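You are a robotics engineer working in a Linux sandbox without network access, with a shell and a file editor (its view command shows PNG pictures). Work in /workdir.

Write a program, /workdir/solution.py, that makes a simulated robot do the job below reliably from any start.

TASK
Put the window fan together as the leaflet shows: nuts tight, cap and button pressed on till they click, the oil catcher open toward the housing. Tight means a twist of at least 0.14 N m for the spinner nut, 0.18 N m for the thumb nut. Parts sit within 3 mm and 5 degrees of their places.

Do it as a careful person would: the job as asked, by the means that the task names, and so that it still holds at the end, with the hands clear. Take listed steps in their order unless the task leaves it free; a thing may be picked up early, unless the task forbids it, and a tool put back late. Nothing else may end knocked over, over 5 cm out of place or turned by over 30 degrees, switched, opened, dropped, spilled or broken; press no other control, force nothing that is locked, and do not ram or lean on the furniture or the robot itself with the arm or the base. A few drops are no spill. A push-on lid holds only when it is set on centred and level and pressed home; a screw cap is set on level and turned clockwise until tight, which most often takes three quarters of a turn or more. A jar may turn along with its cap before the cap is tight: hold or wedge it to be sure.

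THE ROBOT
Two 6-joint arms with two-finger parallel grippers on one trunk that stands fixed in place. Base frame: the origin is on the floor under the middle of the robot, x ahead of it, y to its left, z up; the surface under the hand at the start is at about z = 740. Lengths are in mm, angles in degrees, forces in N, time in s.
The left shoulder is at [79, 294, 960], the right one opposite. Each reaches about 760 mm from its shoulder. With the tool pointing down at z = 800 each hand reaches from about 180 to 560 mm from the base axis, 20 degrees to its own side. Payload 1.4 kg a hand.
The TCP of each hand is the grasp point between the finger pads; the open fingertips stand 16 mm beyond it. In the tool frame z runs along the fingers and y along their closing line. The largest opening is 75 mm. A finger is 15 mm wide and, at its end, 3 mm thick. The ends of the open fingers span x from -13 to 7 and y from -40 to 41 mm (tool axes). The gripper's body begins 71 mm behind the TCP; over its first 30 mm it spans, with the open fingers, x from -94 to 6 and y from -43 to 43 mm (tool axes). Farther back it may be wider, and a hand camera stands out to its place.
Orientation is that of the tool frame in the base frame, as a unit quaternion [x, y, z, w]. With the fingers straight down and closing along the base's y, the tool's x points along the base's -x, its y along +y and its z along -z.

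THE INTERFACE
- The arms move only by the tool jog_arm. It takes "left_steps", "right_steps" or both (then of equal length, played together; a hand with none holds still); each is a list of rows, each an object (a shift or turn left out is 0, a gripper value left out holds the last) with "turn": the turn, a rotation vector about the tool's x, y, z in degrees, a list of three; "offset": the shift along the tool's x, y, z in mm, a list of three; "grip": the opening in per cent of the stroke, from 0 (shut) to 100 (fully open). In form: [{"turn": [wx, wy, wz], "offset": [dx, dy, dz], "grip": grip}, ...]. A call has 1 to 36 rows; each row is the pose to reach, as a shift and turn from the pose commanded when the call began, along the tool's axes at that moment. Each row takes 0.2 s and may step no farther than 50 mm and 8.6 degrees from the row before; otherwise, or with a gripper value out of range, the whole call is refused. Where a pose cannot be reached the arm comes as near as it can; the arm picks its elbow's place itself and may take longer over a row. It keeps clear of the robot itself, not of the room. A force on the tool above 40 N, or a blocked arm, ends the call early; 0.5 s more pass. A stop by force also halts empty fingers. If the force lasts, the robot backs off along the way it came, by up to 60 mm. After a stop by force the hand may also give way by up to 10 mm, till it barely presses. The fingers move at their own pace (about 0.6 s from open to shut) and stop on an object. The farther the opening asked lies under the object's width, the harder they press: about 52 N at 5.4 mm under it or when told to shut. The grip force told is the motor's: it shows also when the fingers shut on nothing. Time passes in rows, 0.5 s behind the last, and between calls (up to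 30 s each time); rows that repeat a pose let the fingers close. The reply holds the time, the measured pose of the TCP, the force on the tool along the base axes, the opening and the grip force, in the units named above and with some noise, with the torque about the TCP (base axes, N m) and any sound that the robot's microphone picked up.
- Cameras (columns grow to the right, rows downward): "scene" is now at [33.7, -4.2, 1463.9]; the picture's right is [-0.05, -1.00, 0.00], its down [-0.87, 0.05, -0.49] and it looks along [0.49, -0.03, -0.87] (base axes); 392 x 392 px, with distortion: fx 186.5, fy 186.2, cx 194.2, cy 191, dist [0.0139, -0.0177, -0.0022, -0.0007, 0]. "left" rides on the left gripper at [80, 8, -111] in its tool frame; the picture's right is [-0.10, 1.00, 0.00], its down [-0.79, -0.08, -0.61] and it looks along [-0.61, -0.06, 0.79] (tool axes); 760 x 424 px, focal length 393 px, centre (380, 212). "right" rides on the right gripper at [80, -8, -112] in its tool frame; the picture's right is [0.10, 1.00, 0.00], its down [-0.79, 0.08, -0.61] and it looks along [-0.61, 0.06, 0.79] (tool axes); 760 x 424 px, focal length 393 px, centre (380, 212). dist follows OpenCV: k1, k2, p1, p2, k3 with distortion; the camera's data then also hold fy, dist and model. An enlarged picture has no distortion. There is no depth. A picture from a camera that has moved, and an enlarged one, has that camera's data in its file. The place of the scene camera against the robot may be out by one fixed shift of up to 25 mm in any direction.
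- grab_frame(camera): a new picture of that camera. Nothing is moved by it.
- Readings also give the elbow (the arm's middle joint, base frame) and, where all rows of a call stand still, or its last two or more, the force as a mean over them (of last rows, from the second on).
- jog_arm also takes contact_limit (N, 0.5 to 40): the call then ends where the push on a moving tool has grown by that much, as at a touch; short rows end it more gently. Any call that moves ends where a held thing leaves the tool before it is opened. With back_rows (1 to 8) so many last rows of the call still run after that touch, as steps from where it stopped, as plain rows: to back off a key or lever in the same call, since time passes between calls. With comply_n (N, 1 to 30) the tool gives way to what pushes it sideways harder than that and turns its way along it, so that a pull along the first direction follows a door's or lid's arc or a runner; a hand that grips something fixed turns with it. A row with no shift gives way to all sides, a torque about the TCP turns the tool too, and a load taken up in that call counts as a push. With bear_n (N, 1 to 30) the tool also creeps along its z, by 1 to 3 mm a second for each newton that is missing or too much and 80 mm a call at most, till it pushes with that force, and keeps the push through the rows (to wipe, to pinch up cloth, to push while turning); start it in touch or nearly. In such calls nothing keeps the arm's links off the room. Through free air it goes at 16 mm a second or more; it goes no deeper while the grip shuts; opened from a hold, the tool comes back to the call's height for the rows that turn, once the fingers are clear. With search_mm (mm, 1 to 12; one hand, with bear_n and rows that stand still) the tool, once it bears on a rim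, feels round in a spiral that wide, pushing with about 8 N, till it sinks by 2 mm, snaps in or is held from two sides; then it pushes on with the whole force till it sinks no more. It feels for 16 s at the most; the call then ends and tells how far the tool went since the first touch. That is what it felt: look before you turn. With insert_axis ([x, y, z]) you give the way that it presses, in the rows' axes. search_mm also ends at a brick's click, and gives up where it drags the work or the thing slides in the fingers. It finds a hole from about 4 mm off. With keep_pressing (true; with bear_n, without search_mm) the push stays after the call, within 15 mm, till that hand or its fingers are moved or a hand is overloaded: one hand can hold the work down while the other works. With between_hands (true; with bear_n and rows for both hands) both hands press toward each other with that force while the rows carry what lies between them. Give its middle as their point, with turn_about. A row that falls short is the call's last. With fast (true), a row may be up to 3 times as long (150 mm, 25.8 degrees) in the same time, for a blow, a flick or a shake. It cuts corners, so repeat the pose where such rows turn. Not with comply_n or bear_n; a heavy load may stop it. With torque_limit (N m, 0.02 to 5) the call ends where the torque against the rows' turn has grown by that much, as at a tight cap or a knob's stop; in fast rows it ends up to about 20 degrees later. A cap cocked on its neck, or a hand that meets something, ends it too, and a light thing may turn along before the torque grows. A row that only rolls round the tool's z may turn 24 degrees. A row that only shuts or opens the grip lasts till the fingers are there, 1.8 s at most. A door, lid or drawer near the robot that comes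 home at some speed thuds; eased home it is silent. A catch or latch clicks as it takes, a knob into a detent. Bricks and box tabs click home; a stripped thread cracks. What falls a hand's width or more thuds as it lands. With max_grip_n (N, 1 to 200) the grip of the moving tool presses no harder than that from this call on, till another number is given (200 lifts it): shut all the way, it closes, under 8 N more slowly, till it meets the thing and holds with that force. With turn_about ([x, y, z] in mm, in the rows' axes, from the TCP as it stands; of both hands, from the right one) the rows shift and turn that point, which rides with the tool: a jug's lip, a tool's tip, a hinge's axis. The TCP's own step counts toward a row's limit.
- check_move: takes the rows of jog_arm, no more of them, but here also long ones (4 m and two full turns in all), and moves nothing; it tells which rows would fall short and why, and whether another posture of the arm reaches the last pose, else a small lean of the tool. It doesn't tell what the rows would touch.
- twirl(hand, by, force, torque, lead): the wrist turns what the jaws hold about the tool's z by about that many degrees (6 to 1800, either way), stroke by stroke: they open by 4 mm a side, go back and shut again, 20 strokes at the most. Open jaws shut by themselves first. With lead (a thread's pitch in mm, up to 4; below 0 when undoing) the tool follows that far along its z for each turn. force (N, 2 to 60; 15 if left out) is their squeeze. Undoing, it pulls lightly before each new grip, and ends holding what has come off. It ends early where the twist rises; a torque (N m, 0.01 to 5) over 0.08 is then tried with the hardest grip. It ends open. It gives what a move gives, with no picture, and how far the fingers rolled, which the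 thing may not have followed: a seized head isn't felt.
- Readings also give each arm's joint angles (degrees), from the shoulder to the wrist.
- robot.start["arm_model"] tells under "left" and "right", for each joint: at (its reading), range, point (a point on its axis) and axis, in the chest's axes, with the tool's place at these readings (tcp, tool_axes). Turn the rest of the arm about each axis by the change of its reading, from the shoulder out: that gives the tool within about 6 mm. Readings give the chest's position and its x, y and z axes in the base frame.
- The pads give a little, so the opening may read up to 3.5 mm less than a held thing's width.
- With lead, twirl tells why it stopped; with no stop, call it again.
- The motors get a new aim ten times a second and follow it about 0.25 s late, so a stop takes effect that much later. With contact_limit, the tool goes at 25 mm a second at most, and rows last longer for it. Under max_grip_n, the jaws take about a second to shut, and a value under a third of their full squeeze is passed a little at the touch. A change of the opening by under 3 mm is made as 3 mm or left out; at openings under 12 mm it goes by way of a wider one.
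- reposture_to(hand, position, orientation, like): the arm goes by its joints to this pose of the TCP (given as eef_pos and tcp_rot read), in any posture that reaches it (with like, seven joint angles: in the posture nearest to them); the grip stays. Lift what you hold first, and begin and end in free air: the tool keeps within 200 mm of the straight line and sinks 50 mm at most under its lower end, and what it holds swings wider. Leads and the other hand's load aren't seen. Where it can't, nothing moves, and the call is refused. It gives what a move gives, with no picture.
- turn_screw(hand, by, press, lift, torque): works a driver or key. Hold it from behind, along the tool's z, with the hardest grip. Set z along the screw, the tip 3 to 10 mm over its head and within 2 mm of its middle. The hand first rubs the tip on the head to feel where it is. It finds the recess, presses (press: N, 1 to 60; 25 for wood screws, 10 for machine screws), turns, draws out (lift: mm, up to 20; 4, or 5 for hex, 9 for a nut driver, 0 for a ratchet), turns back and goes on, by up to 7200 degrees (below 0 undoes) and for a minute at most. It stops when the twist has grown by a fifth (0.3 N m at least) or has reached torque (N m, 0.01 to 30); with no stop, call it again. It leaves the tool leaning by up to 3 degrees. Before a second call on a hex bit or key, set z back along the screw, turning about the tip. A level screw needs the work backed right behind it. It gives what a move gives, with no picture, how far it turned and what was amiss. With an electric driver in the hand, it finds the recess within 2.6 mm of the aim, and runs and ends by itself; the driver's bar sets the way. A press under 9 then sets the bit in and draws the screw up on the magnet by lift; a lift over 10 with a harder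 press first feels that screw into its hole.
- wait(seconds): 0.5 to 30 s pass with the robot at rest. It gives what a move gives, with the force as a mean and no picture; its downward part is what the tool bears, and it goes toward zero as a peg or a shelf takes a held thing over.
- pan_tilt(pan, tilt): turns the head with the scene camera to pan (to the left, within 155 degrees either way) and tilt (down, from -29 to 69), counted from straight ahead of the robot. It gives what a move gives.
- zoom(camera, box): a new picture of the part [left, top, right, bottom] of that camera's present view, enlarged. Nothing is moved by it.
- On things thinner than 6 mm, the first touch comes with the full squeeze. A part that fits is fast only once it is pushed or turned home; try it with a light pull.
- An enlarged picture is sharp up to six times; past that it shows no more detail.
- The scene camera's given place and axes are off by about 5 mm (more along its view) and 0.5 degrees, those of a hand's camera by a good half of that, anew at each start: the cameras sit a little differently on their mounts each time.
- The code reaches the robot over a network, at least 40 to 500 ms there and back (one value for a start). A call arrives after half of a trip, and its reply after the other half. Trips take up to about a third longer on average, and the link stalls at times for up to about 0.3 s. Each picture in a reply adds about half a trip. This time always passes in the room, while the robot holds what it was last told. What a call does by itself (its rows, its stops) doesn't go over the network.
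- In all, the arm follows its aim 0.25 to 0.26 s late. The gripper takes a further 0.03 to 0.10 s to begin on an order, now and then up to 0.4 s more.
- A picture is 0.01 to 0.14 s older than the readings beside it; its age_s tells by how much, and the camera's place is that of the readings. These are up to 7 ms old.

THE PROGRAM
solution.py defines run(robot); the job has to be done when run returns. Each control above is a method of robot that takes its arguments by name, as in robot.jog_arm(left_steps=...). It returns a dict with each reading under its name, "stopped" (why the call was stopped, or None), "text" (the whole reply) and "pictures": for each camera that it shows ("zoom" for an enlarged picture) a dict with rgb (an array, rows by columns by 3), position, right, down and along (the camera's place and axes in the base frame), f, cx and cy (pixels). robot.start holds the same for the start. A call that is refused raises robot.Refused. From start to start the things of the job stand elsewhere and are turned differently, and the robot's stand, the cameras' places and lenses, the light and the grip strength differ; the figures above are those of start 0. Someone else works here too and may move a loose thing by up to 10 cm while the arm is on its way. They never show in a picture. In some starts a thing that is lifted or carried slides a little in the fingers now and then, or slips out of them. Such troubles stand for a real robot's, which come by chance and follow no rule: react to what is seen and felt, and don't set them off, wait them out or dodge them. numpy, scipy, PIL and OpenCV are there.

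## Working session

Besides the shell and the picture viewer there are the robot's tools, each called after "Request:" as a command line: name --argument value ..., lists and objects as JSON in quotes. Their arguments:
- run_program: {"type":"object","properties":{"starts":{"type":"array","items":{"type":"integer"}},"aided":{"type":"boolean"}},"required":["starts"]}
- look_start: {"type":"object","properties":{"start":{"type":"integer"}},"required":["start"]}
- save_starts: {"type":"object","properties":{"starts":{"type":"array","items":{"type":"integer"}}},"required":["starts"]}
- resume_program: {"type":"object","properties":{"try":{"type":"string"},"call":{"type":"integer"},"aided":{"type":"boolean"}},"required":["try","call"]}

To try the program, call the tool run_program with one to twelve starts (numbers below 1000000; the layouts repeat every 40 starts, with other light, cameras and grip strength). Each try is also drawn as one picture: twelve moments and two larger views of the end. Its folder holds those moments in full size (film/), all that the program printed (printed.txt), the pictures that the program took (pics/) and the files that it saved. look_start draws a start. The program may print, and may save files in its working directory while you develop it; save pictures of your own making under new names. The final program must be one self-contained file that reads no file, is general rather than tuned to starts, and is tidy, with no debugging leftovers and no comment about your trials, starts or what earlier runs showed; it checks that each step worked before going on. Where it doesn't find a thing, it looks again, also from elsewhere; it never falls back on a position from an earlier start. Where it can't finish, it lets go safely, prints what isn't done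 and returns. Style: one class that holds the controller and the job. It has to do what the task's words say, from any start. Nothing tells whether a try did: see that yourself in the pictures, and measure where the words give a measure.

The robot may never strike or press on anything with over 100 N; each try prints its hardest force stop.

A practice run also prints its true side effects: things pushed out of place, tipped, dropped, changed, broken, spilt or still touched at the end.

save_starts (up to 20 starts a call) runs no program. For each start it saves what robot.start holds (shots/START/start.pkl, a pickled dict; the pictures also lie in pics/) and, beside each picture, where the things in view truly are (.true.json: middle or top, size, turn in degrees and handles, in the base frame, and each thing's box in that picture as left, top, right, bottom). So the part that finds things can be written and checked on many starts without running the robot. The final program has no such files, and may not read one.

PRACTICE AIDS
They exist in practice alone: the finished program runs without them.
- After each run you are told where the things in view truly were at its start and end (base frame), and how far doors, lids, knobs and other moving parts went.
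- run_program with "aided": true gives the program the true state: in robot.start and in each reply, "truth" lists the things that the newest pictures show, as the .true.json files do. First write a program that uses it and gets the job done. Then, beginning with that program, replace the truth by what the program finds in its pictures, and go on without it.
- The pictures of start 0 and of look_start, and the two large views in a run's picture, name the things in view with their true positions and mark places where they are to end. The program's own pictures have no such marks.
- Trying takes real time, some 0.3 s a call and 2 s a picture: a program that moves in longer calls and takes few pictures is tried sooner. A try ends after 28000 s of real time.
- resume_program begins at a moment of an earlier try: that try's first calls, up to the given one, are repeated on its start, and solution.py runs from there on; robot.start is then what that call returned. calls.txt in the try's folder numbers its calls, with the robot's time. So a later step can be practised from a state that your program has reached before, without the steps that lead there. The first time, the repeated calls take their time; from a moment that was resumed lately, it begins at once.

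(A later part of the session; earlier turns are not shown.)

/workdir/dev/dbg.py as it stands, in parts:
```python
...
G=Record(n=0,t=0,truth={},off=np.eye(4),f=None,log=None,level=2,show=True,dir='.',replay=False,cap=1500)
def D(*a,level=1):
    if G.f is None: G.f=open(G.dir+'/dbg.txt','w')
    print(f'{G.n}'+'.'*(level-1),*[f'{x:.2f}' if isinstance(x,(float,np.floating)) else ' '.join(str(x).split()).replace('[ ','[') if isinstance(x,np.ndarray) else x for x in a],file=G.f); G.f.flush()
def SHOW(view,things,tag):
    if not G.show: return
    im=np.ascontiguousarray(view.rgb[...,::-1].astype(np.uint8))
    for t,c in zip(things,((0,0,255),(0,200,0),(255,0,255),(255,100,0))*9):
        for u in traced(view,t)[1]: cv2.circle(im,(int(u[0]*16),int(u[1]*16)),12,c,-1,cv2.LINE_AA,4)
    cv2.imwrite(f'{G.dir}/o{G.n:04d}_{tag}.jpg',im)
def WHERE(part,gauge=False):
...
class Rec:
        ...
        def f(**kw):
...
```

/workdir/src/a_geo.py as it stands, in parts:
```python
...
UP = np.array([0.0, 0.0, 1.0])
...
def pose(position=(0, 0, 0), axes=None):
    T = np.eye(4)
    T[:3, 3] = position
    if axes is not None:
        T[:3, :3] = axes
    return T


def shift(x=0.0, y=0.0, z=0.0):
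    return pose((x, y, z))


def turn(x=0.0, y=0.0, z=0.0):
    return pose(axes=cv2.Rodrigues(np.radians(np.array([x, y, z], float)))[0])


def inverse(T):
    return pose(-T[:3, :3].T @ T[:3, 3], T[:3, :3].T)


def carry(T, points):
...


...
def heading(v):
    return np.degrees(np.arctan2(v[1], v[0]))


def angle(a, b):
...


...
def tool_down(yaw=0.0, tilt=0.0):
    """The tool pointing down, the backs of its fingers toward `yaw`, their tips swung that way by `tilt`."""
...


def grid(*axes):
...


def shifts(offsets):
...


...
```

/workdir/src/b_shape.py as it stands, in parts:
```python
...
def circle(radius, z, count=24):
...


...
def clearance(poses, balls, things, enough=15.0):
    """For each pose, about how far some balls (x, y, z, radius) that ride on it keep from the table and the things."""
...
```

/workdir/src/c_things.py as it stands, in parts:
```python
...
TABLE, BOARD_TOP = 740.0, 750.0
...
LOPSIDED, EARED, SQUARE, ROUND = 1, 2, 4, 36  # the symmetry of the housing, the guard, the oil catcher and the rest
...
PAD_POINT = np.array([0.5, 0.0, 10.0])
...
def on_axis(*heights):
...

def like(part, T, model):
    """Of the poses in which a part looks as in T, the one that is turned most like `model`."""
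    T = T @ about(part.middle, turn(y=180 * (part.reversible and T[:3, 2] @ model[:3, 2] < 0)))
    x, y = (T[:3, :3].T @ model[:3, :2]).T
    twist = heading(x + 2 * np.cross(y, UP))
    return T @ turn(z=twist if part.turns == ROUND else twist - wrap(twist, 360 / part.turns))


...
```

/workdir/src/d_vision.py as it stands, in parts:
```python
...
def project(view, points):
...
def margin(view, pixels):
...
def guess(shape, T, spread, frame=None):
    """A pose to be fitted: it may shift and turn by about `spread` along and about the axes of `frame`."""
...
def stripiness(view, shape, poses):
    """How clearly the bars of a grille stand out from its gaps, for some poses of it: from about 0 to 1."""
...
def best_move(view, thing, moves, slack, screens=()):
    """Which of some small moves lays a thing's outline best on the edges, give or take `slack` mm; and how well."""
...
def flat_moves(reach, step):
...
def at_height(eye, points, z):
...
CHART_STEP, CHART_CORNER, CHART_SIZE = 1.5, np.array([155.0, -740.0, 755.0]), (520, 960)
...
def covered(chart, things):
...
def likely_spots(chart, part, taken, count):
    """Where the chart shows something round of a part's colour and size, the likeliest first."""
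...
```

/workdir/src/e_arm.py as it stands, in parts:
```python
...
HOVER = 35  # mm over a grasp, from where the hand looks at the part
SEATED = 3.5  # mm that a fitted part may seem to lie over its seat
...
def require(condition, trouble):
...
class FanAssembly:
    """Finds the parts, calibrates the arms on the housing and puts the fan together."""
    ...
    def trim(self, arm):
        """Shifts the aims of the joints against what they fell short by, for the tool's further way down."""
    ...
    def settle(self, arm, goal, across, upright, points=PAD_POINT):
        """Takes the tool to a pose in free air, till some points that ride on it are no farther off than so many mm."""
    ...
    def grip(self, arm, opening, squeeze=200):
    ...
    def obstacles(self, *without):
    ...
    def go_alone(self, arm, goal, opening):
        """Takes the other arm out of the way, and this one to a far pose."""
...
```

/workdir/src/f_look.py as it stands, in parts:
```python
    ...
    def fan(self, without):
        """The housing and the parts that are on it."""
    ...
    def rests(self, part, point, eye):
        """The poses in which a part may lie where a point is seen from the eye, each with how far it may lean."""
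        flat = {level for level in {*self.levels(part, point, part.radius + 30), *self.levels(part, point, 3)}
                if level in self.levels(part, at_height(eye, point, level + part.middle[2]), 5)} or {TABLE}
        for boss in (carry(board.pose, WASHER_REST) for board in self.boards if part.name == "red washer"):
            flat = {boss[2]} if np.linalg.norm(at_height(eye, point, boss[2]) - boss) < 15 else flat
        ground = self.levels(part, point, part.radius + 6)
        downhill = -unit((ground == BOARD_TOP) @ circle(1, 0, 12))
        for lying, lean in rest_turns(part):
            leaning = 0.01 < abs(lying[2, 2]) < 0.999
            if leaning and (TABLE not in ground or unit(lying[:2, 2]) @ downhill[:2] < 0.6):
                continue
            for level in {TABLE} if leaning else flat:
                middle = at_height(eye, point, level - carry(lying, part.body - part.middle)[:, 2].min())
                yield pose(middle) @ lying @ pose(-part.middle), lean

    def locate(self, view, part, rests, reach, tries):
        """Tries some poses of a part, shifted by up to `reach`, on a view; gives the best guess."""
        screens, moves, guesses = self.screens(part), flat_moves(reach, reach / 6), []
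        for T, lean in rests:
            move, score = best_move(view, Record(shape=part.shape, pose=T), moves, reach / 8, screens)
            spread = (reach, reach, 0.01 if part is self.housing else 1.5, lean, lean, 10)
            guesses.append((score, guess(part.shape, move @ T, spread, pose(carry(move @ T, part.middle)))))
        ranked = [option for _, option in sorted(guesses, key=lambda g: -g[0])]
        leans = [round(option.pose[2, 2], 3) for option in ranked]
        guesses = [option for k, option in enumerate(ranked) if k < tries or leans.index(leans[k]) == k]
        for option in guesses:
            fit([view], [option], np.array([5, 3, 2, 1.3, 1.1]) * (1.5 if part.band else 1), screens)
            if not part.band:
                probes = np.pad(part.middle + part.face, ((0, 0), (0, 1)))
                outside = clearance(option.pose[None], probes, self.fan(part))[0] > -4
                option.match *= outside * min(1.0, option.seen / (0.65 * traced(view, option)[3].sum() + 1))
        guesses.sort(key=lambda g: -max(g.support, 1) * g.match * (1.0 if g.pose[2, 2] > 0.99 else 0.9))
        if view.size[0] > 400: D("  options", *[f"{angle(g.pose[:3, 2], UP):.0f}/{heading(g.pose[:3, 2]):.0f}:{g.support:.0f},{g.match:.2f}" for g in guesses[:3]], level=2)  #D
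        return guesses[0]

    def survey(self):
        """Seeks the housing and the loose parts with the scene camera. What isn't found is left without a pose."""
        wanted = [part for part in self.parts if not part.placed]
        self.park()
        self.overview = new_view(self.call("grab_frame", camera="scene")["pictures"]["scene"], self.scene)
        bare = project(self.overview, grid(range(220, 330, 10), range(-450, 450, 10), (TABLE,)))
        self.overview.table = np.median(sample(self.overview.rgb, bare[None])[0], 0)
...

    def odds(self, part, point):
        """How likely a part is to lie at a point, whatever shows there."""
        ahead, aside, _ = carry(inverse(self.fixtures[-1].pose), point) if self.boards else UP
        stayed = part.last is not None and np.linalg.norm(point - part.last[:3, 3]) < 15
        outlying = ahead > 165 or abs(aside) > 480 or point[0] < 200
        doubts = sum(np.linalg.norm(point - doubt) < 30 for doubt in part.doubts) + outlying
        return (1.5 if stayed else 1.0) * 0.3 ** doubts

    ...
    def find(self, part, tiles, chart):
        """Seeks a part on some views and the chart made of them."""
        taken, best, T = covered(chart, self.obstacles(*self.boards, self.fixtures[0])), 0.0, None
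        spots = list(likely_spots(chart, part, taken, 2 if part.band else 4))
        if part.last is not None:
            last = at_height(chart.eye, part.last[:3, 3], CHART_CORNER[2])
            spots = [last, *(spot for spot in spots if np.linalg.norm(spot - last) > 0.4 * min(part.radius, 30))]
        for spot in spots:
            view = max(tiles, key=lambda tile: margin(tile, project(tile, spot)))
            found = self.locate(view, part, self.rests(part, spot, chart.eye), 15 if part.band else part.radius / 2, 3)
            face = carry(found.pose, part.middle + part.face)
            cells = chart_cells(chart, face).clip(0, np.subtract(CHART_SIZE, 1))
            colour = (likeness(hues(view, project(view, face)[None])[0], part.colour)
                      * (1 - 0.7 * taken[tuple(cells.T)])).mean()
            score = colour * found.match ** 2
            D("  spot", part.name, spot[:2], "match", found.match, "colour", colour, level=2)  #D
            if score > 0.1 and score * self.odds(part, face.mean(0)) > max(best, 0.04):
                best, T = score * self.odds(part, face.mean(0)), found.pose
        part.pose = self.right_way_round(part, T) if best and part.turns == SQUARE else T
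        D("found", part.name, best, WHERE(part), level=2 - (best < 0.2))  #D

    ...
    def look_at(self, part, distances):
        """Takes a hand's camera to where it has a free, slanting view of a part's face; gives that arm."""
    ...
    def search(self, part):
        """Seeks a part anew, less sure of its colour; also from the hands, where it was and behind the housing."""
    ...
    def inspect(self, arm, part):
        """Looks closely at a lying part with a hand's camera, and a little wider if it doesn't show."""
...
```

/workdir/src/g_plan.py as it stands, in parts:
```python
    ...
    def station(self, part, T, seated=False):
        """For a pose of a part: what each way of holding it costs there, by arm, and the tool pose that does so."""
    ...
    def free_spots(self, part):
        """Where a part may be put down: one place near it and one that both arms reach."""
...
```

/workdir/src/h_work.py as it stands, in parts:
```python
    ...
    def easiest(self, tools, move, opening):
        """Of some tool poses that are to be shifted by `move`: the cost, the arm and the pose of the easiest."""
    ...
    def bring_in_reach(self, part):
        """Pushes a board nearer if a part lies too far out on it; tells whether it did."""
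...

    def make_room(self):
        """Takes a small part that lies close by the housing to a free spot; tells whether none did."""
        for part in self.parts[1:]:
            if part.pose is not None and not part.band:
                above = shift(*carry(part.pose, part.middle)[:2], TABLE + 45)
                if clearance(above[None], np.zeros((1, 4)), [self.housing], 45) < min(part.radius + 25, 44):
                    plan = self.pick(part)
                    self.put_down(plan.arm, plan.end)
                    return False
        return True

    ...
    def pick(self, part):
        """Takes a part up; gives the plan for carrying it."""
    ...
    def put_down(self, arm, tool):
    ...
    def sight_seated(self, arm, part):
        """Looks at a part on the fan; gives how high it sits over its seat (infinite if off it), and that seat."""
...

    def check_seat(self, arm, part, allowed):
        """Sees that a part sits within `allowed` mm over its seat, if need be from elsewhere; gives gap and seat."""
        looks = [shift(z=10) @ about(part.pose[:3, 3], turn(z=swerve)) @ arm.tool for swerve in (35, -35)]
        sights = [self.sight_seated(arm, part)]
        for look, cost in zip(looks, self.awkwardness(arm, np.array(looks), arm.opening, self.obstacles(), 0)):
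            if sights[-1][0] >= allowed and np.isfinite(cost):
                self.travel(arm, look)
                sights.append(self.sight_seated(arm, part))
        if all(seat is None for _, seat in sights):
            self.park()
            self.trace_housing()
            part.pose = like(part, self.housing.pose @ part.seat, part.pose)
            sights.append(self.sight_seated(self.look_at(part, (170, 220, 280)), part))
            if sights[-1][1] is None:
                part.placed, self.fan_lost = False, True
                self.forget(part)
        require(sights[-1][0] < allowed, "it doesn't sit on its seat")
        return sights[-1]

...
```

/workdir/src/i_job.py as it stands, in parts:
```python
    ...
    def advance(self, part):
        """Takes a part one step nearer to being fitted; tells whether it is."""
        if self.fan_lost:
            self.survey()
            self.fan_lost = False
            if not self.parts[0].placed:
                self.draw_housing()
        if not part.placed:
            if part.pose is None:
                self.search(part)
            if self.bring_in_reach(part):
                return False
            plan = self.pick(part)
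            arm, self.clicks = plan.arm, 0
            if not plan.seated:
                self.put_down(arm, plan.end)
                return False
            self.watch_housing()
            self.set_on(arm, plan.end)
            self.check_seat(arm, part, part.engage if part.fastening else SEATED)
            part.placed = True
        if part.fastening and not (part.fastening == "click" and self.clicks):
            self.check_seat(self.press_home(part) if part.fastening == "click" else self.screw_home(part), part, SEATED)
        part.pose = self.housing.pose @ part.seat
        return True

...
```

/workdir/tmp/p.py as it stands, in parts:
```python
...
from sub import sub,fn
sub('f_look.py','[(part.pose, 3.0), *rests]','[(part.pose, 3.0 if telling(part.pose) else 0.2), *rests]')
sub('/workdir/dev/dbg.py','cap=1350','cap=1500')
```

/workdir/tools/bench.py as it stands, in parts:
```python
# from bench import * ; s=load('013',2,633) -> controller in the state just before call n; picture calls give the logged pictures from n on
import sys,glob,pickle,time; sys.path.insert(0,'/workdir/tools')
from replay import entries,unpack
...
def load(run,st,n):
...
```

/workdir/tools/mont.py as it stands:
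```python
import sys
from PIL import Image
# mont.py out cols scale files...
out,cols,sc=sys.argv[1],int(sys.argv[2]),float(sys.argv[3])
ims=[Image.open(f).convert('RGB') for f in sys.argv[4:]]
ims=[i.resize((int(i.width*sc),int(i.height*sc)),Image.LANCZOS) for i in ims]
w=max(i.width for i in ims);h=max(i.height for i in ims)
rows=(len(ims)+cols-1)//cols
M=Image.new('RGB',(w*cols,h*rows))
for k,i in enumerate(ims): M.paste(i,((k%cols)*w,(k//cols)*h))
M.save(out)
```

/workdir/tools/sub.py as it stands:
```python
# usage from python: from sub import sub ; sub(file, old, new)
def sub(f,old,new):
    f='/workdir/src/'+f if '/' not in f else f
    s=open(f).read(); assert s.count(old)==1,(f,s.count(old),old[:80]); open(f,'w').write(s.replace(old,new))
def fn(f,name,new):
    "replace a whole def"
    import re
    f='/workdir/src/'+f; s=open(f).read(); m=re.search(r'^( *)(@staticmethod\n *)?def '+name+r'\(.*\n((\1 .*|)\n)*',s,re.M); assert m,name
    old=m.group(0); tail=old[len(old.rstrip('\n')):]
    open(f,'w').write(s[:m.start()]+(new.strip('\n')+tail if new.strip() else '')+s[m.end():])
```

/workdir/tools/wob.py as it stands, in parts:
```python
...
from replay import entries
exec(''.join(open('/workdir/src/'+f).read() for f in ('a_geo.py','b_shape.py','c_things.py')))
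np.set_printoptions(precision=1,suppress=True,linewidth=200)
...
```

View /workdir/tmp/m.jpg

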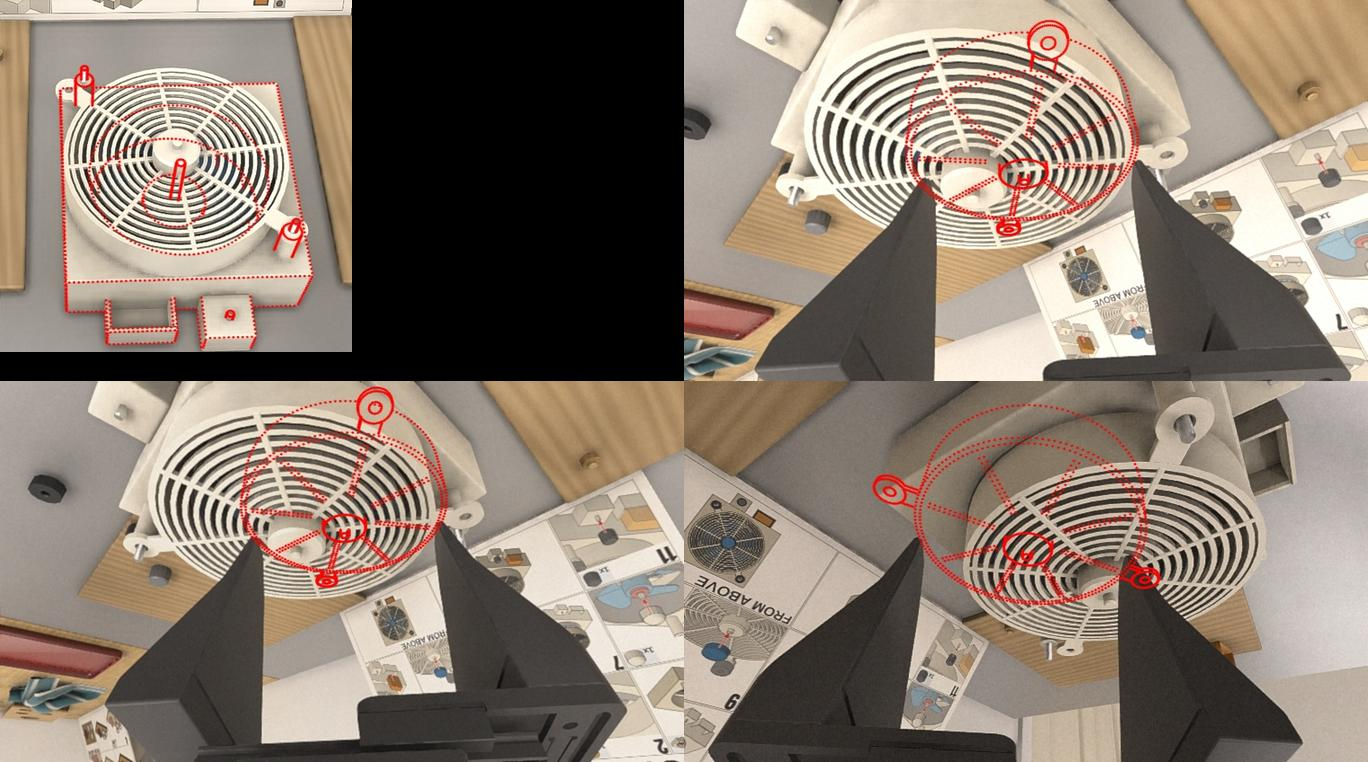

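```bash
cd /workdir
cat src/b_shape.py | sed -n 1,160p; cat dev/fault.py
```

```text
# ---------------------------------------------------------------- shapes


def hull(points, grow=0.0):
    """The half-spaces of the convex hull of some points."""
    planes = np.unique(ConvexHull(np.asarray(points, float)).equations.round(4), axis=0)
    planes[:, 3] -= grow
    return planes


def circle(radius, z, count=24):
    a = np.arange(count) * 2 * np.pi / count
    return np.c_[radius * np.cos(a), radius * np.sin(a), np.full(count, float(z))]


def corners(low, high):
    return grid(*zip(low, high))


def samples(a, b, spacing):
    count = max(1, int(np.linalg.norm(np.subtract(b, a)) / spacing + 0.37))
    return np.add(a, np.outer((np.arange(count) + 0.5) / count, np.subtract(b, a)))


def new_shape(spacing=4.0):
    """A rigid thing: samples of its edges, and the convex solids that it is made of.

    A row of `edges` holds a point, its tangent, the normals of its two faces, its rounding and its weight.
    A row of `limbs` holds a point on an axis along z, and the radius and the normal's slope there.
    A grille has `bars`: points on its light bars, and as many in the gaps beside them.
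    """
    return Record(spacing=spacing, edges=np.zeros((0, 14)), limbs=np.zeros((0, 5)), solids=[], bars=None)


def add_solid(shape, points, hollow=None, shrink=0.4):
    """A convex body, perhaps with a convex hollow. It is kept a little small, not to hide its own edges."""
    points = np.asarray(points, float)
    middle = (points.min(0) + points.max(0)) / 2
    shape.solids.append(Record(points=points, planes=hull(points, -shrink), middle=middle,
                               hollow=None if hollow is None else hull(hollow, shrink),
                               radius=np.linalg.norm(points - middle, axis=1).max()))
    return shape


def add_edge(shape, points, tangent, one, other, rounding, weight):
    tangent, one, other = (np.broadcast_to(v, points.shape) for v in (tangent, one, other))
    core = points - rounding * (one + other) / (1 + (one * other).sum(1, keepdims=True))
    shape.edges = np.r_[shape.edges, np.c_[core, tangent, one, other, np.tile((rounding, weight), (len(points), 1))]]


def add_line(shape, a, b, one=UP, other=UP, rounding=0.0, weight=1.0):
    add_edge(shape, samples(a, b, shape.spacing), unit(np.subtract(b, a)), one, other, rounding, weight)


def add_box(shape, low, high, rounding=0.0, recess=None, foot=1.0):
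    """A box; `recess` is the low and high corner of a hollow in its top, `foot` the weight of its lowest edges."""
    bounds, axes = np.array([low, high], float), np.eye(3)
    for along, i, j in itertools.product(range(3), (0, 1), (0, 1)):
        u, v = (along + 1) % 3, (along + 2) % 3
        ends = bounds + np.outer((rounding, -rounding), axes[along])
        ends[:, u], ends[:, v] = bounds[i, u], bounds[j, v]
        add_line(shape, *ends, axes[u] * (2 * i - 1), axes[v] * (2 * j - 1), rounding,
                 foot if ends[1, 2] == low[2] else 1.0)
    for along, i in itertools.product((0, 1), (0, 1)) if recess else ():
        ends = np.array(recess, float)
        ends[:, 1 - along], ends[:, 2] = ends[i, 1 - along], high[2]
        add_line(shape, *ends, UP, axes[1 - along] * (1 - 2 * i))
    return add_solid(shape, corners(low, high), recess and corners(*recess), 0.3 + 0.3 * rounding)


def add_lathe(shape, profile, at=(0.0, 0.0), bore=None, solid=True):
    """A round body. The profile runs from its foot outward, up and inward: (radius, z[, rounding[, weight]])."""
    at = np.r_[at, 0.0]
    rows = np.array([tuple(p) + (0.0, 1.0)[len(p) - 2:] for p in profile])
    runs = unit(np.diff(rows[:, :2], axis=0))
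    normals = np.c_[runs[:, 1], -runs[:, 0]]
    for (radius, z, rounding, weight), one, other in zip(rows[1:-1], normals, normals[1:]):
        out = circle(1.0, 0.0, max(12, int(2 * np.pi * radius / shape.spacing)))
        add_edge(shape, at + radius * out + z * UP, np.cross(UP, out), one[0] * out + one[1] * UP,
                 other[0] * out + other[1] * UP, rounding, weight)
    for a, b, run, normal in zip(rows, rows[1:], runs, normals):
        if normal[0] > 0.5:
            for radius, z in samples(a[:2] + a[2] * run, b[:2] - b[2] * run, shape.spacing):
                shape.limbs = np.r_[shape.limbs, [[at[0], at[1], z, radius, normal[1] / normal[0]]]]
    if solid:
        body = np.concatenate([at + circle(r - 0.3 * k, z, 32) for r, z, k, _ in rows])
        hollow = bore and at + np.r_[circle(bore * 1.005, -50, 32), circle(bore * 1.005, 200, 32)]
        add_solid(shape, body, hollow, 0.3 + 0.2 * rows[:, 2].max())
    return shape


def ray_span(planes, eye, rays):
    """From where to where, in parts of their length, rays run inside some half-spaces."""
    slope = rays @ planes[:, :3].T
    t = -(planes[:, :3] @ eye + planes[:, 3]) / np.where(np.abs(slope) < 1e-9, 1e-9, slope)
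    return np.where(slope <= -1e-9, t, 0).max(1).clip(0, 1), np.where(slope > -1e-9, t, 1).min(1).clip(0, 1)


def hidden(shape, eye, points):
    """Which points the shape hides from the eye."""
    rays = points - eye
    ways, found = unit(rays), np.zeros(len(points), bool)
    for solid in shape.solids:
        sight = solid.middle - eye
        near = ~found & (sight @ sight - (ways @ sight) ** 2 < solid.radius ** 2)
        if near.any():
            first, last = ray_span(solid.planes, eye, rays[near])
            hit = first < last
            if solid.hollow is not None:
                a, b = ray_span(solid.hollow, eye, rays[near])
                hit &= (a > first) | (b < last)
            found[near] = hit
    return found


def outline(shape, eye):
    """What shows from the eye: points, their tangents and their weights."""
    core, tangent, one, other = (shape.edges[:, k:k + 3] for k in (0, 3, 6, 9))
    rounding, weight = shape.edges[:, 12], shape.edges[:, 13]
    middle, sight = unit(one + other), eye - core
    facing = ((sight * one).sum(1) > rounding).astype(int) + ((sight * other).sum(1) > rounding)
    out = unit(np.cross(tangent, sight))
    out *= np.sign((out * middle).sum(1, keepdims=True))
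    found = [(core + rounding[:, None] * np.where((facing == 1)[:, None], out, middle), tangent,
              weight * (facing > 0) / np.where(facing == 1, 1.0, 1.0 + 2 * rounding ** 2))]
    axis, radius, slope = shape.limbs[:, :3], shape.limbs[:, 3], shape.limbs[:, 4]
    sight = eye - axis
    cosine = (radius - slope * sight[:, 2]) / np.maximum(np.hypot(sight[:, 0], sight[:, 1]), 1e-6)
    for side in (-1, 1):
        a = np.arctan2(sight[:, 1], sight[:, 0]) + side * np.arccos(cosine.clip(-1, 1))
        out = np.c_[np.cos(a), np.sin(a), np.zeros(len(a))]
        found.append((axis + radius[:, None] * out, unit(UP - slope[:, None] * out), np.abs(cosine) < 1))
    points, tangent, weight = (np.concatenate(column) for column in zip(*found))
    weight = weight * np.sqrt(1.0001 - (tangent * unit(points - eye)).sum(1) ** 2)
    keep = weight > 0.02
    keep[keep] = ~hidden(shape, eye, points[keep])
    return points[keep], tangent[keep], weight[keep]


def clearance(poses, balls, things, enough=15.0):
    """For each pose, about how far some balls (x, y, z, radius) that ride on it keep from the table and the things."""
    points = np.einsum("nij,bj->nbi", poses[:, :3, :3], balls[:, :3]) + poses[:, None, :3, 3]
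    gaps = np.minimum(points[..., 2] - TABLE, enough + balls[:, 3])
    span = (np.linalg.norm(balls[:, :3], axis=1) + balls[:, 3]).max() + enough
    for thing in things:
        local = None
        for solid in thing.shape.solids:
            apart = np.linalg.norm(poses[:, :3, 3] - carry(thing.pose, solid.middle), axis=1)
            if apart.min(initial=1e9) > span + solid.radius:
                continue
            local = carry(inverse(thing.pose), points) if local is None else local
            near = (np.abs(local - solid.middle) - (solid.points.max(0) - solid.middle)).max(-1) < gaps
            gap = (local[near] @ solid.planes[:, :3].T + solid.planes[:, 3]).max(-1)
            if solid.hollow is not None:
                gap = np.maximum(gap, -(local[near] @ solid.hollow[:, :3].T + solid.hollow[:, 3]).max(-1))
            gaps[near] = np.minimum(gaps[near], gap - 0.4)
    return (gaps - balls[:, 3]).min(1)


def run(robot):
    s=G.s=FanAssembly(Rec(robot)); seen=[]
    screw,regrip=s.screw_home,s.regrip
    def bad_screw(part):
        seen.append(part)
        if part is s.parts[6] and sum(p is part for p in seen)==1:
            D('FAULT belief'); s.set_housing(shift(-22,25)@s.housing.pose@turn(z=6))
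        return screw(part)
    count=[0]
    def bad_regrip(arm,part,tools,squeeze):
        count[0]+=part is s.parts[6]
        if part is s.parts[6] and count[0]==5:
            D('FAULT dip'); arm.strain=np.zeros(6); s.grip(arm,part.width+10)
            dips=shifts(on_axis(*(-19*np.sin(np.linspace(0.8,np.pi,len(tools))))))
            s.follow(arm,[s.links_for(arm,T) for T in dips@tools],fast=True); s.trim(arm); s.settle(arm,tools[-1],3.5,3); tools=tools[-1:]
        return regrip(arm,part,tools,squeeze)
    s.screw_home,s.regrip=bad_screw,bad_regrip
    s.assemble()
```

```bash
cd /workdir && cat dev/dbg.py tools/build.sh; grep -n '^def ' src/a_geo.py
```

```text
# ---- dev only
import pickle as _pk, os as _os, time as _time, traceback as _tb
np.set_printoptions(precision=2,suppress=True,linewidth=250)
G=Record(n=0,t=0,truth={},off=np.eye(4),f=None,log=None,level=2,show=True,dir='.',replay=False,cap=1500)
def D(*a,level=1):
    if G.f is None: G.f=open(G.dir+'/dbg.txt','w')
    print(f'{G.n}'+'.'*(level-1),*[f'{x:.2f}' if isinstance(x,(float,np.floating)) else ' '.join(str(x).split()).replace('[ ','[') if isinstance(x,np.ndarray) else x for x in a],file=G.f); G.f.flush()
def SHOW(view,things,tag):
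    if not G.show: return
    im=np.ascontiguousarray(view.rgb[...,::-1].astype(np.uint8))
    for t,c in zip(things,((0,0,255),(0,200,0),(255,0,255),(255,100,0))*9):
        for u in traced(view,t)[1]: cv2.circle(im,(int(u[0]*16),int(u[1]*16)),12,c,-1,cv2.LINE_AA,4)
    cv2.imwrite(f'{G.dir}/o{G.n:04d}_{tag}.jpg',im)
def WHERE(part,gauge=False):
    if part.pose is None: return 'NONE'
    H=part.name=='housing'; T=part.pose@pose((0,-21,59.5) if H else part.middle); ts=G.truth.get('window fan housing' if H else part.name)
    s=f'{T[:3,3].round(1)} tilt {angle(T[:3,2],UP):.0f} dir {heading(T[:3,2]):.0f} yaw {heading(T[:3,0]):.1f}'
    if ts:
        t=min(ts,key=lambda t:np.linalg.norm(t['centre']-T[:3,3]))
        if gauge: G.off=pose((*t['centre'][:2],0))@turn(z=wrap(t['yaw']-heading(T[:3,0]))*.5)@pose((*-T[:2,3],0))
        s+=f" | err {(carry(G.off,T[:3,3])-t['centre']).round(1)} tilt {t['tilt']} yaw {t['yaw']}"
    return ' '.join(s.split())
def _note(r):
    G.t=r.get('t',G.t); by={}
    if 'left_eef_pos' in r: G.r=r
    for t in r.get('truth') or (): by.setdefault(t['name'],[]).append(t)
    for k,v in by.items():
        if k=='thumb nut' and len(v)==1: v=v+sorted(G.truth.get(k,[]),key=lambda t:-np.linalg.norm(np.subtract(t['centre'],v[0]['centre'])))[:1]
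        G.truth[k]=v
def _pack(r):
    r=dict(r); r['pictures']={k:{**v,'rgb':cv2.imencode('.png',np.asarray(v['rgb']),[cv2.IMWRITE_PNG_COMPRESSION,1])[1].tobytes()} for k,v in r.get('pictures',{}).items()}; return r
def SNAP(s):
    arms=[{**{k:v for k,v in vars(a).items() if k!='sightings'},'held':[k for k,p in enumerate(s.parts) if p is a.held]} for a in s.arms]
    return dict(n=G.n,arms=arms,parts=[(p.pose,p.placed) for p in s.parts],housing=s.housing.pose,boards=[(b.pose,b.home) for b in s.boards],scene=s.scene and s.scene.pose,fixtures=[f.pose for f in s.fixtures],off=G.off,truth=G.truth)
class Rec:
    def __init__(s,robot):
        s.t0=_time.time(); s.snap=open('snap.pkl','wb'); s.robot=robot; s.start=robot.start; s.Refused=robot.Refused; G.log=open('log.pkl','wb'); _pk.dump(('start',{},_pack(robot.start)),G.log); _note(robot.start)
    def __getattr__(s,name):
        def f(**kw):
            G.n+=1
            if hasattr(G,'s') and (name!='jog_arm' or G.n%5==0): _pk.dump(SNAP(G.s),s.snap); s.snap.flush()
            if G.n>G.cap: raise GeneratorExit('call cap')
            try: r=getattr(s.robot,name)(**kw)
            except s.Refused as e: _pk.dump((name,kw,str(e)),G.log); D('REFUSED',name,e); raise
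            _pk.dump((name,kw,_pack(r)),G.log); G.log.flush(); _note(r); G.cap*=not _os.path.exists('/workdir/tmp/STOP')
            if name not in('zoom','grab_frame','check_move'):
                x=[l for l in r['text'].split('\n') if l.split(':')[0] not in s.start and 'allow a turn' not in l and 'mean force' not in l and 'stops so far' not in l]
                if x: D('TEXT',x)
            return r
        return f
def TRUEZ(part):
    ts=G.truth.get(part.name); h=G.truth.get('window fan housing')
    if not ts or not h: return ''
    H=pose((*h[0]['centre'][:2],745))@turn(z=h[0]['yaw'])@shift(y=21); c=carry(H@part.seat,part.middle); t=min(ts,key=lambda t:np.linalg.norm(t['centre']-c))
    return f"T{(t['centre']-c).round().astype(int).tolist()}/{t['tilt']}/{t['yaw']:.0f}".replace(' ','')
#!/bin/bash
# build.sh final | build.sh dev/xx.py
cd /workdir
if [ "$1" = final ]; then cat src/*.py | grep -v '#D$' > solution.py; else cat src/*.py dev/dbg.py ${1:-dev/main.py} > solution.py; fi
python -m py_compile solution.py && wc -l solution.py
25:def unit(v):
30:def pose(position=(0, 0, 0), axes=None):
38:def shift(x=0.0, y=0.0, z=0.0):
42:def turn(x=0.0, y=0.0, z=0.0):
46:def inverse(T):
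50:def carry(T, points):
54:def from_six(v):
59:def to_six(T):
63:def heading(v):
67:def angle(a, b):
71:def wrap(a, period=360.0):
75:def about(point, T):
80:def between(A, B, part):
84:def tool_down(yaw=0.0, tilt=0.0):
89:def grid(*axes):
93:def shifts(offsets):
121:def arm_base(hand):
125:def arm_frames(hand, joints):
135:def arm_joints(hand, T):
157:def jacobian(frames, point):
163:def sag(hand, joints):
170:def base_error(hand, errors):
174:def true_tool(hand, bent_joints, errors):
178:def true_mount(hand, errors):
```

```bash
cd /workdir && cat > tmp/p1.py <<'E'
import sys; sys.path.insert(0,'/workdir/tools')
from sub import sub
sub('f_look.py','''                yield pose(middle) @ lying @ pose(-part.middle), lean

    def locate(self, view, part, rests, reach, tries):
        """Tries some poses of a part, shifted by up to `reach`, on a view; gives the best guess."""
        screens, moves, guesses = self.screens(part), flat_moves(reach, reach / 6), []
        for T, lean in rests:
            move, score = best_move(view, Record(shape=part.shape, pose=T), moves, reach / 8, screens)
            spread = (reach, reach, 0.01 if part is self.housing else 1.5, lean, lean, 10)
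''','''                yield pose(middle) @ lying @ pose(-part.middle), lean
        if part is not self.housing:
            yield from self.perches(part, point, eye)

    def perches(self, part, point, eye):
        """More such poses, for a part that has fallen on its seat or, if it is large, anywhere on the fan."""
        seat = self.housing.pose @ part.seat
        middle = carry(seat, part.middle)
        apart = np.linalg.norm(at_height(eye, point, middle[2]) - middle)
        if apart < 20:
            yield seat, 3.0
        if part.band and apart < 190:
            line = shifts(at_height(eye, point, np.arange(TABLE + 150, TABLE, -3)[:, None]))
            balls = np.array([(*p, 0) for p in part.body if 3 < np.hypot(*p[:2]) < part.radius + 1])
            for tilt in np.r_[on_axis(0), circle(10, 0, 6), circle(20, 0, 12), circle(32, 0, 18)]:
                poses = line @ turn(*tilt) @ pose(-part.middle)
                free = clearance(poses, balls, self.boards + self.fan(part), 1) > -1
                yield from ((T, 8.0) for T in poses[:-1][free[:-1] & ~free[1:]])

    def locate(self, view, part, rests, reach, tries):
        """Tries some poses of a part, shifted by up to `reach`, on a view; gives the best guess."""
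        screens = self.screens(part, *(wheel for wheel in self.parts if wheel.name == "fan wheel" and not alike(part, wheel)))
        moves, guesses = flat_moves(reach, reach / 6), []
        for T, lean in rests:
            move, score = best_move(view, Record(shape=part.shape, pose=T), moves, reach / 8, screens)
            rise = 0.01 if part is self.housing else 12 if part.band and lean > 5 else 1.5
            spread = (reach, reach, rise, lean, lean, 10)
''')
sub('f_look.py','''        taken, best, T = covered(chart, self.obstacles(*self.boards, self.fixtures[0])), 0.0, None
        spots = list(likely_spots(chart, part, taken, 2 if part.band else 4))
        if part.last is not None:
            last = at_height(chart.eye, part.last[:3, 3], CHART_CORNER[2])
            spots = [last, *(spot for spot in spots if np.linalg.norm(spot - last) > 0.4 * min(part.radius, 30))]
        for spot in spots:
            view = max(tiles, key=lambda tile: margin(tile, project(tile, spot)))
            found = self.locate(view, part, self.rests(part, spot, chart.eye), 15 if part.band else part.radius / 2, 3)
''','''        unlike = (thing for thing in (self.housing, *self.parts) if not alike(part, thing))
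        taken, best, T = covered(chart, self.obstacles(*unlike, *self.boards, self.fixtures[0])), 0.0, None
        spots = list(likely_spots(chart, part, taken, 2 if part.band else 4))
        for place in self.haunts(part):
            known = at_height(chart.eye, place, CHART_CORNER[2])
            spots = [known, *(spot for spot in spots if np.linalg.norm(spot - known) > 0.4 * min(part.radius, 30))]
        for spot in spots:
            view = max(tiles, key=lambda tile: margin(tile, project(tile, spot)))
            found = self.locate(view, part, self.rests(part, spot, chart.eye), 15 if part.band else part.radius / 2, 3)
            if part.turns == EARED and found.spread[3] > 5:
                found = self.locate(view, part, [(found.pose @ turn(z=a), 8.0) for a in range(0, 180, 3)], 3, 8)
''')
sub('f_look.py','''    def odds(self, part, point):''','''    def haunts(self, part):
        """Where a part is sought in any case: where it last was, and on its seat if that was below."""
        if part.last is not None:
            yield part.last[:3, 3]
            if part is not self.housing and np.linalg.norm((self.housing.pose @ part.seat - part.last)[:2, 3]) < 40:
                yield carry(self.housing.pose @ part.seat, part.middle)

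    def odds(self, part, point):''')
sub('c_things.py','''def like(part, T, model):''','''def alike(part, other):
    """Whether two parts are of much the same hue."""
    return np.abs(part.colour - other.colour)[0, 1:].max() < 0.3


def like(part, T, model):''')
sub('h_work.py','''    def make_room(self):''','''    def set_free(self, part):
        """Gets a small part out of a corner, or takes away what lies against it; tells whether it did."""
        if part.band or np.isfinite(self.station(part, part.pose).cost.min()):
            return False
        self.inspect(self.look_at(part, (190, 260, 340)), part)
        if np.isfinite(self.station(part, part.pose).cost.min()):
            return False
        if not self.move_by_faces(part):
            loose = self.obstacles(part, *self.fan(part), *self.boards, *self.fixtures)
            gaps = [np.linalg.norm((other.pose - part.pose)[:2, 3]) - other.radius - part.radius for other in loose]
            if min(gaps, default=np.inf) > 25:
                return False
            plan = self.pick(loose[np.argmin(gaps)])
            self.put_down(plan.arm, plan.end)
        self.survey()
        return True

    def move_by_faces(self, part):
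        """Takes a part that stands on its rim by its faces to a free spot; tells whether a hand could."""
        middle, axis, opening = carry(part.pose, part.middle), part.pose[:3, 2], 2 * part.middle[2] + 14
        leans = np.array([tool_down(heading(axis) + yaw, tilt) for yaw, tilt in grid((-90, 90), range(-30, 55, 5))])
        spot = next(self.free_spots(part), None)
        if spot is None or abs(axis[2]) > 0.4:
            return False
        move = spot + part.radius * UP - middle
        cost, arm, tool = self.easiest(pose(middle + 3 * UP) @ leans @ pose(-PAD_POINT), move, opening)
        if np.isfinite(cost):
            D("faces", arm.hand, cost, spot)  #D
            self.go_alone(arm, shift(z=HOVER) @ tool, opening)
            self.trim(arm)
            self.inspect(arm, part)
            end, tool = pose(move) @ tool, pose(carry(part.pose, part.middle) - middle) @ tool
            self.settle(arm, shift(z=20) @ tool, 2.5, 6)
            self.settle(arm, tool, 2.2, 1.8)
            self.grip(arm, 0)
            require(abs(arm.opening - 2 * part.middle[2]) < 5, "the fingers missed it")
            arm.held, arm.taken_at, arm.grasp = part, tool, inverse(arm.tool) @ part.pose
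            self.move(arm, shift(z=25) @ tool, pace=5)
            self.put_down(arm, end)
        return np.isfinite(cost)

    def make_room(self):''')
sub('h_work.py','''    def check_seat(self, arm, part, allowed):''','''    def fell_on_seat(self, part):
        """Whether a part that was lost lies on its seat just as a hand would have set it there."""
        if np.linalg.norm(carry(part.pose, part.middle) - carry(self.housing.pose @ part.seat, part.middle)) > 15:
            return False
        gap = self.sight_seated(self.look_at(part, (170, 220, 280)), part)[0]
        return gap < (part.engage - 2 if part.fastening else SEATED)

    def check_seat(self, arm, part, allowed):''')
sub('i_job.py','''        if not part.placed:
            if part.pose is None:
                self.search(part)
            if self.bring_in_reach(part):
''','''        if not part.placed and part.pose is None:
            self.search(part)
            part.placed = self.fell_on_seat(part)
        if not part.placed:
            if self.bring_in_reach(part) or self.set_free(part):
''')
E
python3 tmp/p1.py; cat > tools/t_drop.py <<'E'
import sys; sys.path.insert(0,'/workdir/tools')
from bench import *
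def resurvey(run,st,n,name,last):
    s=load(run,st,n); s.park=lambda *a:None; p=s.P[name]; p.pose=None; p.last=pose(last); p.colour=p.colour*[[1],[1.15]]
    import io; f=G.f; G.f=io.StringIO(); t=time.time(); s.survey(); out=G.f.getvalue(); G.f=f
    print('\n'.join(l for l in out.split('\n') if p.name in l), 'time',round(time.time()-t))
    return s,p
if __name__=='__main__':
    s,p=resurvey('033',71,172,'spacer',(342,127,835)); print(s.station(p,p.pose).cost.min())
    s,p=resurvey('033',79,514,'guard',(490,-80,870)); print(s.station(p,p.pose).cost.min(), WHERE(s.housing))
    T=p.pose; chart=s.chart
    for n in (525,540):
        s=load('033',79,n); p=s.P['guard']; p.pose=T; s.chart=chart; s.inspect(s.arms[n==540],p)
E
python3 tools/t_drop.py
```

```text
172.   spot brass spacer [379.7 142.59] match 0.60 colour 0.00
172.   spot brass spacer [372.5 193. ] match 0.79 colour 0.42
172. found brass spacer 0.26 [374.7 192.3 751.2] tilt 90 dir -110 yaw -115.7 time 6
inf
514.   spot fan guard [536.02 -105.4 ] match 0.74 colour 0.15
514.   spot fan guard [577.14 -95.3 ] match 0.62 colour 0.22
514.   spot fan guard [557. -99.5] match 0.72 colour 0.17
514.   spot fan guard [416. 593.5] match 0.18 colour 0.89
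514 found fan guard 0.00 NONE time 11Traceback (most recent call last):
  File "/workdir/tools/t_drop.py", line 10, in <module>
    s,p=resurvey('033',79,514,'guard',(490,-80,870)); print(s.station(p,p.pose).cost.min(), WHERE(s.housing))
                                                            ~~~~~~~~~^^^^^^^^^^
  File "all", line 1589, in station
ValueError: matmul: Input operand 0 does not have enough dimensions (has 0, gufunc core with signature (n?,k),(k,m?)->(n?,m?) requires 1)
```

```bash
cd /workdir; cat > tools/t_g.py <<'E'
from t_drop import *
old=FanAssembly.locate; k=[0]; outs=[]
def loc(self,view,part,rests,reach,tries):
    rests=list(rests); f=old(self,view,part,rests,reach,tries)
    if part.name=='fan guard':
        k[0]+=1; SHOW(view,[f],f'g{k[0]}'); outs.append((k[0],len(rests),round(f.match,2),round(f.support),round(stripiness(view,part.shape,f.pose[None])[0],2),carry(f.pose,part.middle).round(),round(angle(f.pose[:3,2],UP)),round(heading(f.pose[:3,0])),f.spread[3]))
    return f
FanAssembly.locate=loc
s,p=resurvey('033',79,514,'guard',(490,-80,870))
for o in outs: print(*o)
print(carry(s.housing.pose@p.seat,p.middle))
E
cd tools && python3 t_g.py && cd .. && python3 tools/mont.py tmp/m.jpg 3 1.3 tmp/o05*_g[1-6].jpg
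```

```text
514.   spot fan guard [536.02 -105.4 ] match 0.74 colour 0.15
514.   spot fan guard [577.14 -95.3 ] match 0.62 colour 0.22
514.   spot fan guard [557. -99.5] match 0.72 colour 0.17
514.   spot fan guard [416. 593.5] match 0.18 colour 0.89
514 found fan guard 0.00 NONE time 11
1 98 0.71 146 -0.06 [467. -78. 873.] 32 3 8.0
2 60 0.74 162 0.03 [464. -78. 871.] 32 11 8.0
3 113 0.6 130 0.03 [493. -81. 869.] 33 -4 8.0
4 60 0.62 128 0.03 [494. -81. 868.] 33 171 8.0
5 108 0.71 145 -0.06 [467. -78. 873.] 32 3 8.0
6 60 0.72 165 0.04 [470. -79. 873.] 31 12 8.0
7 45 0.18 -53 -0.01 [389. 593. 770.] 1 129 4.0
[478.59 -93.34 837.  ]
```

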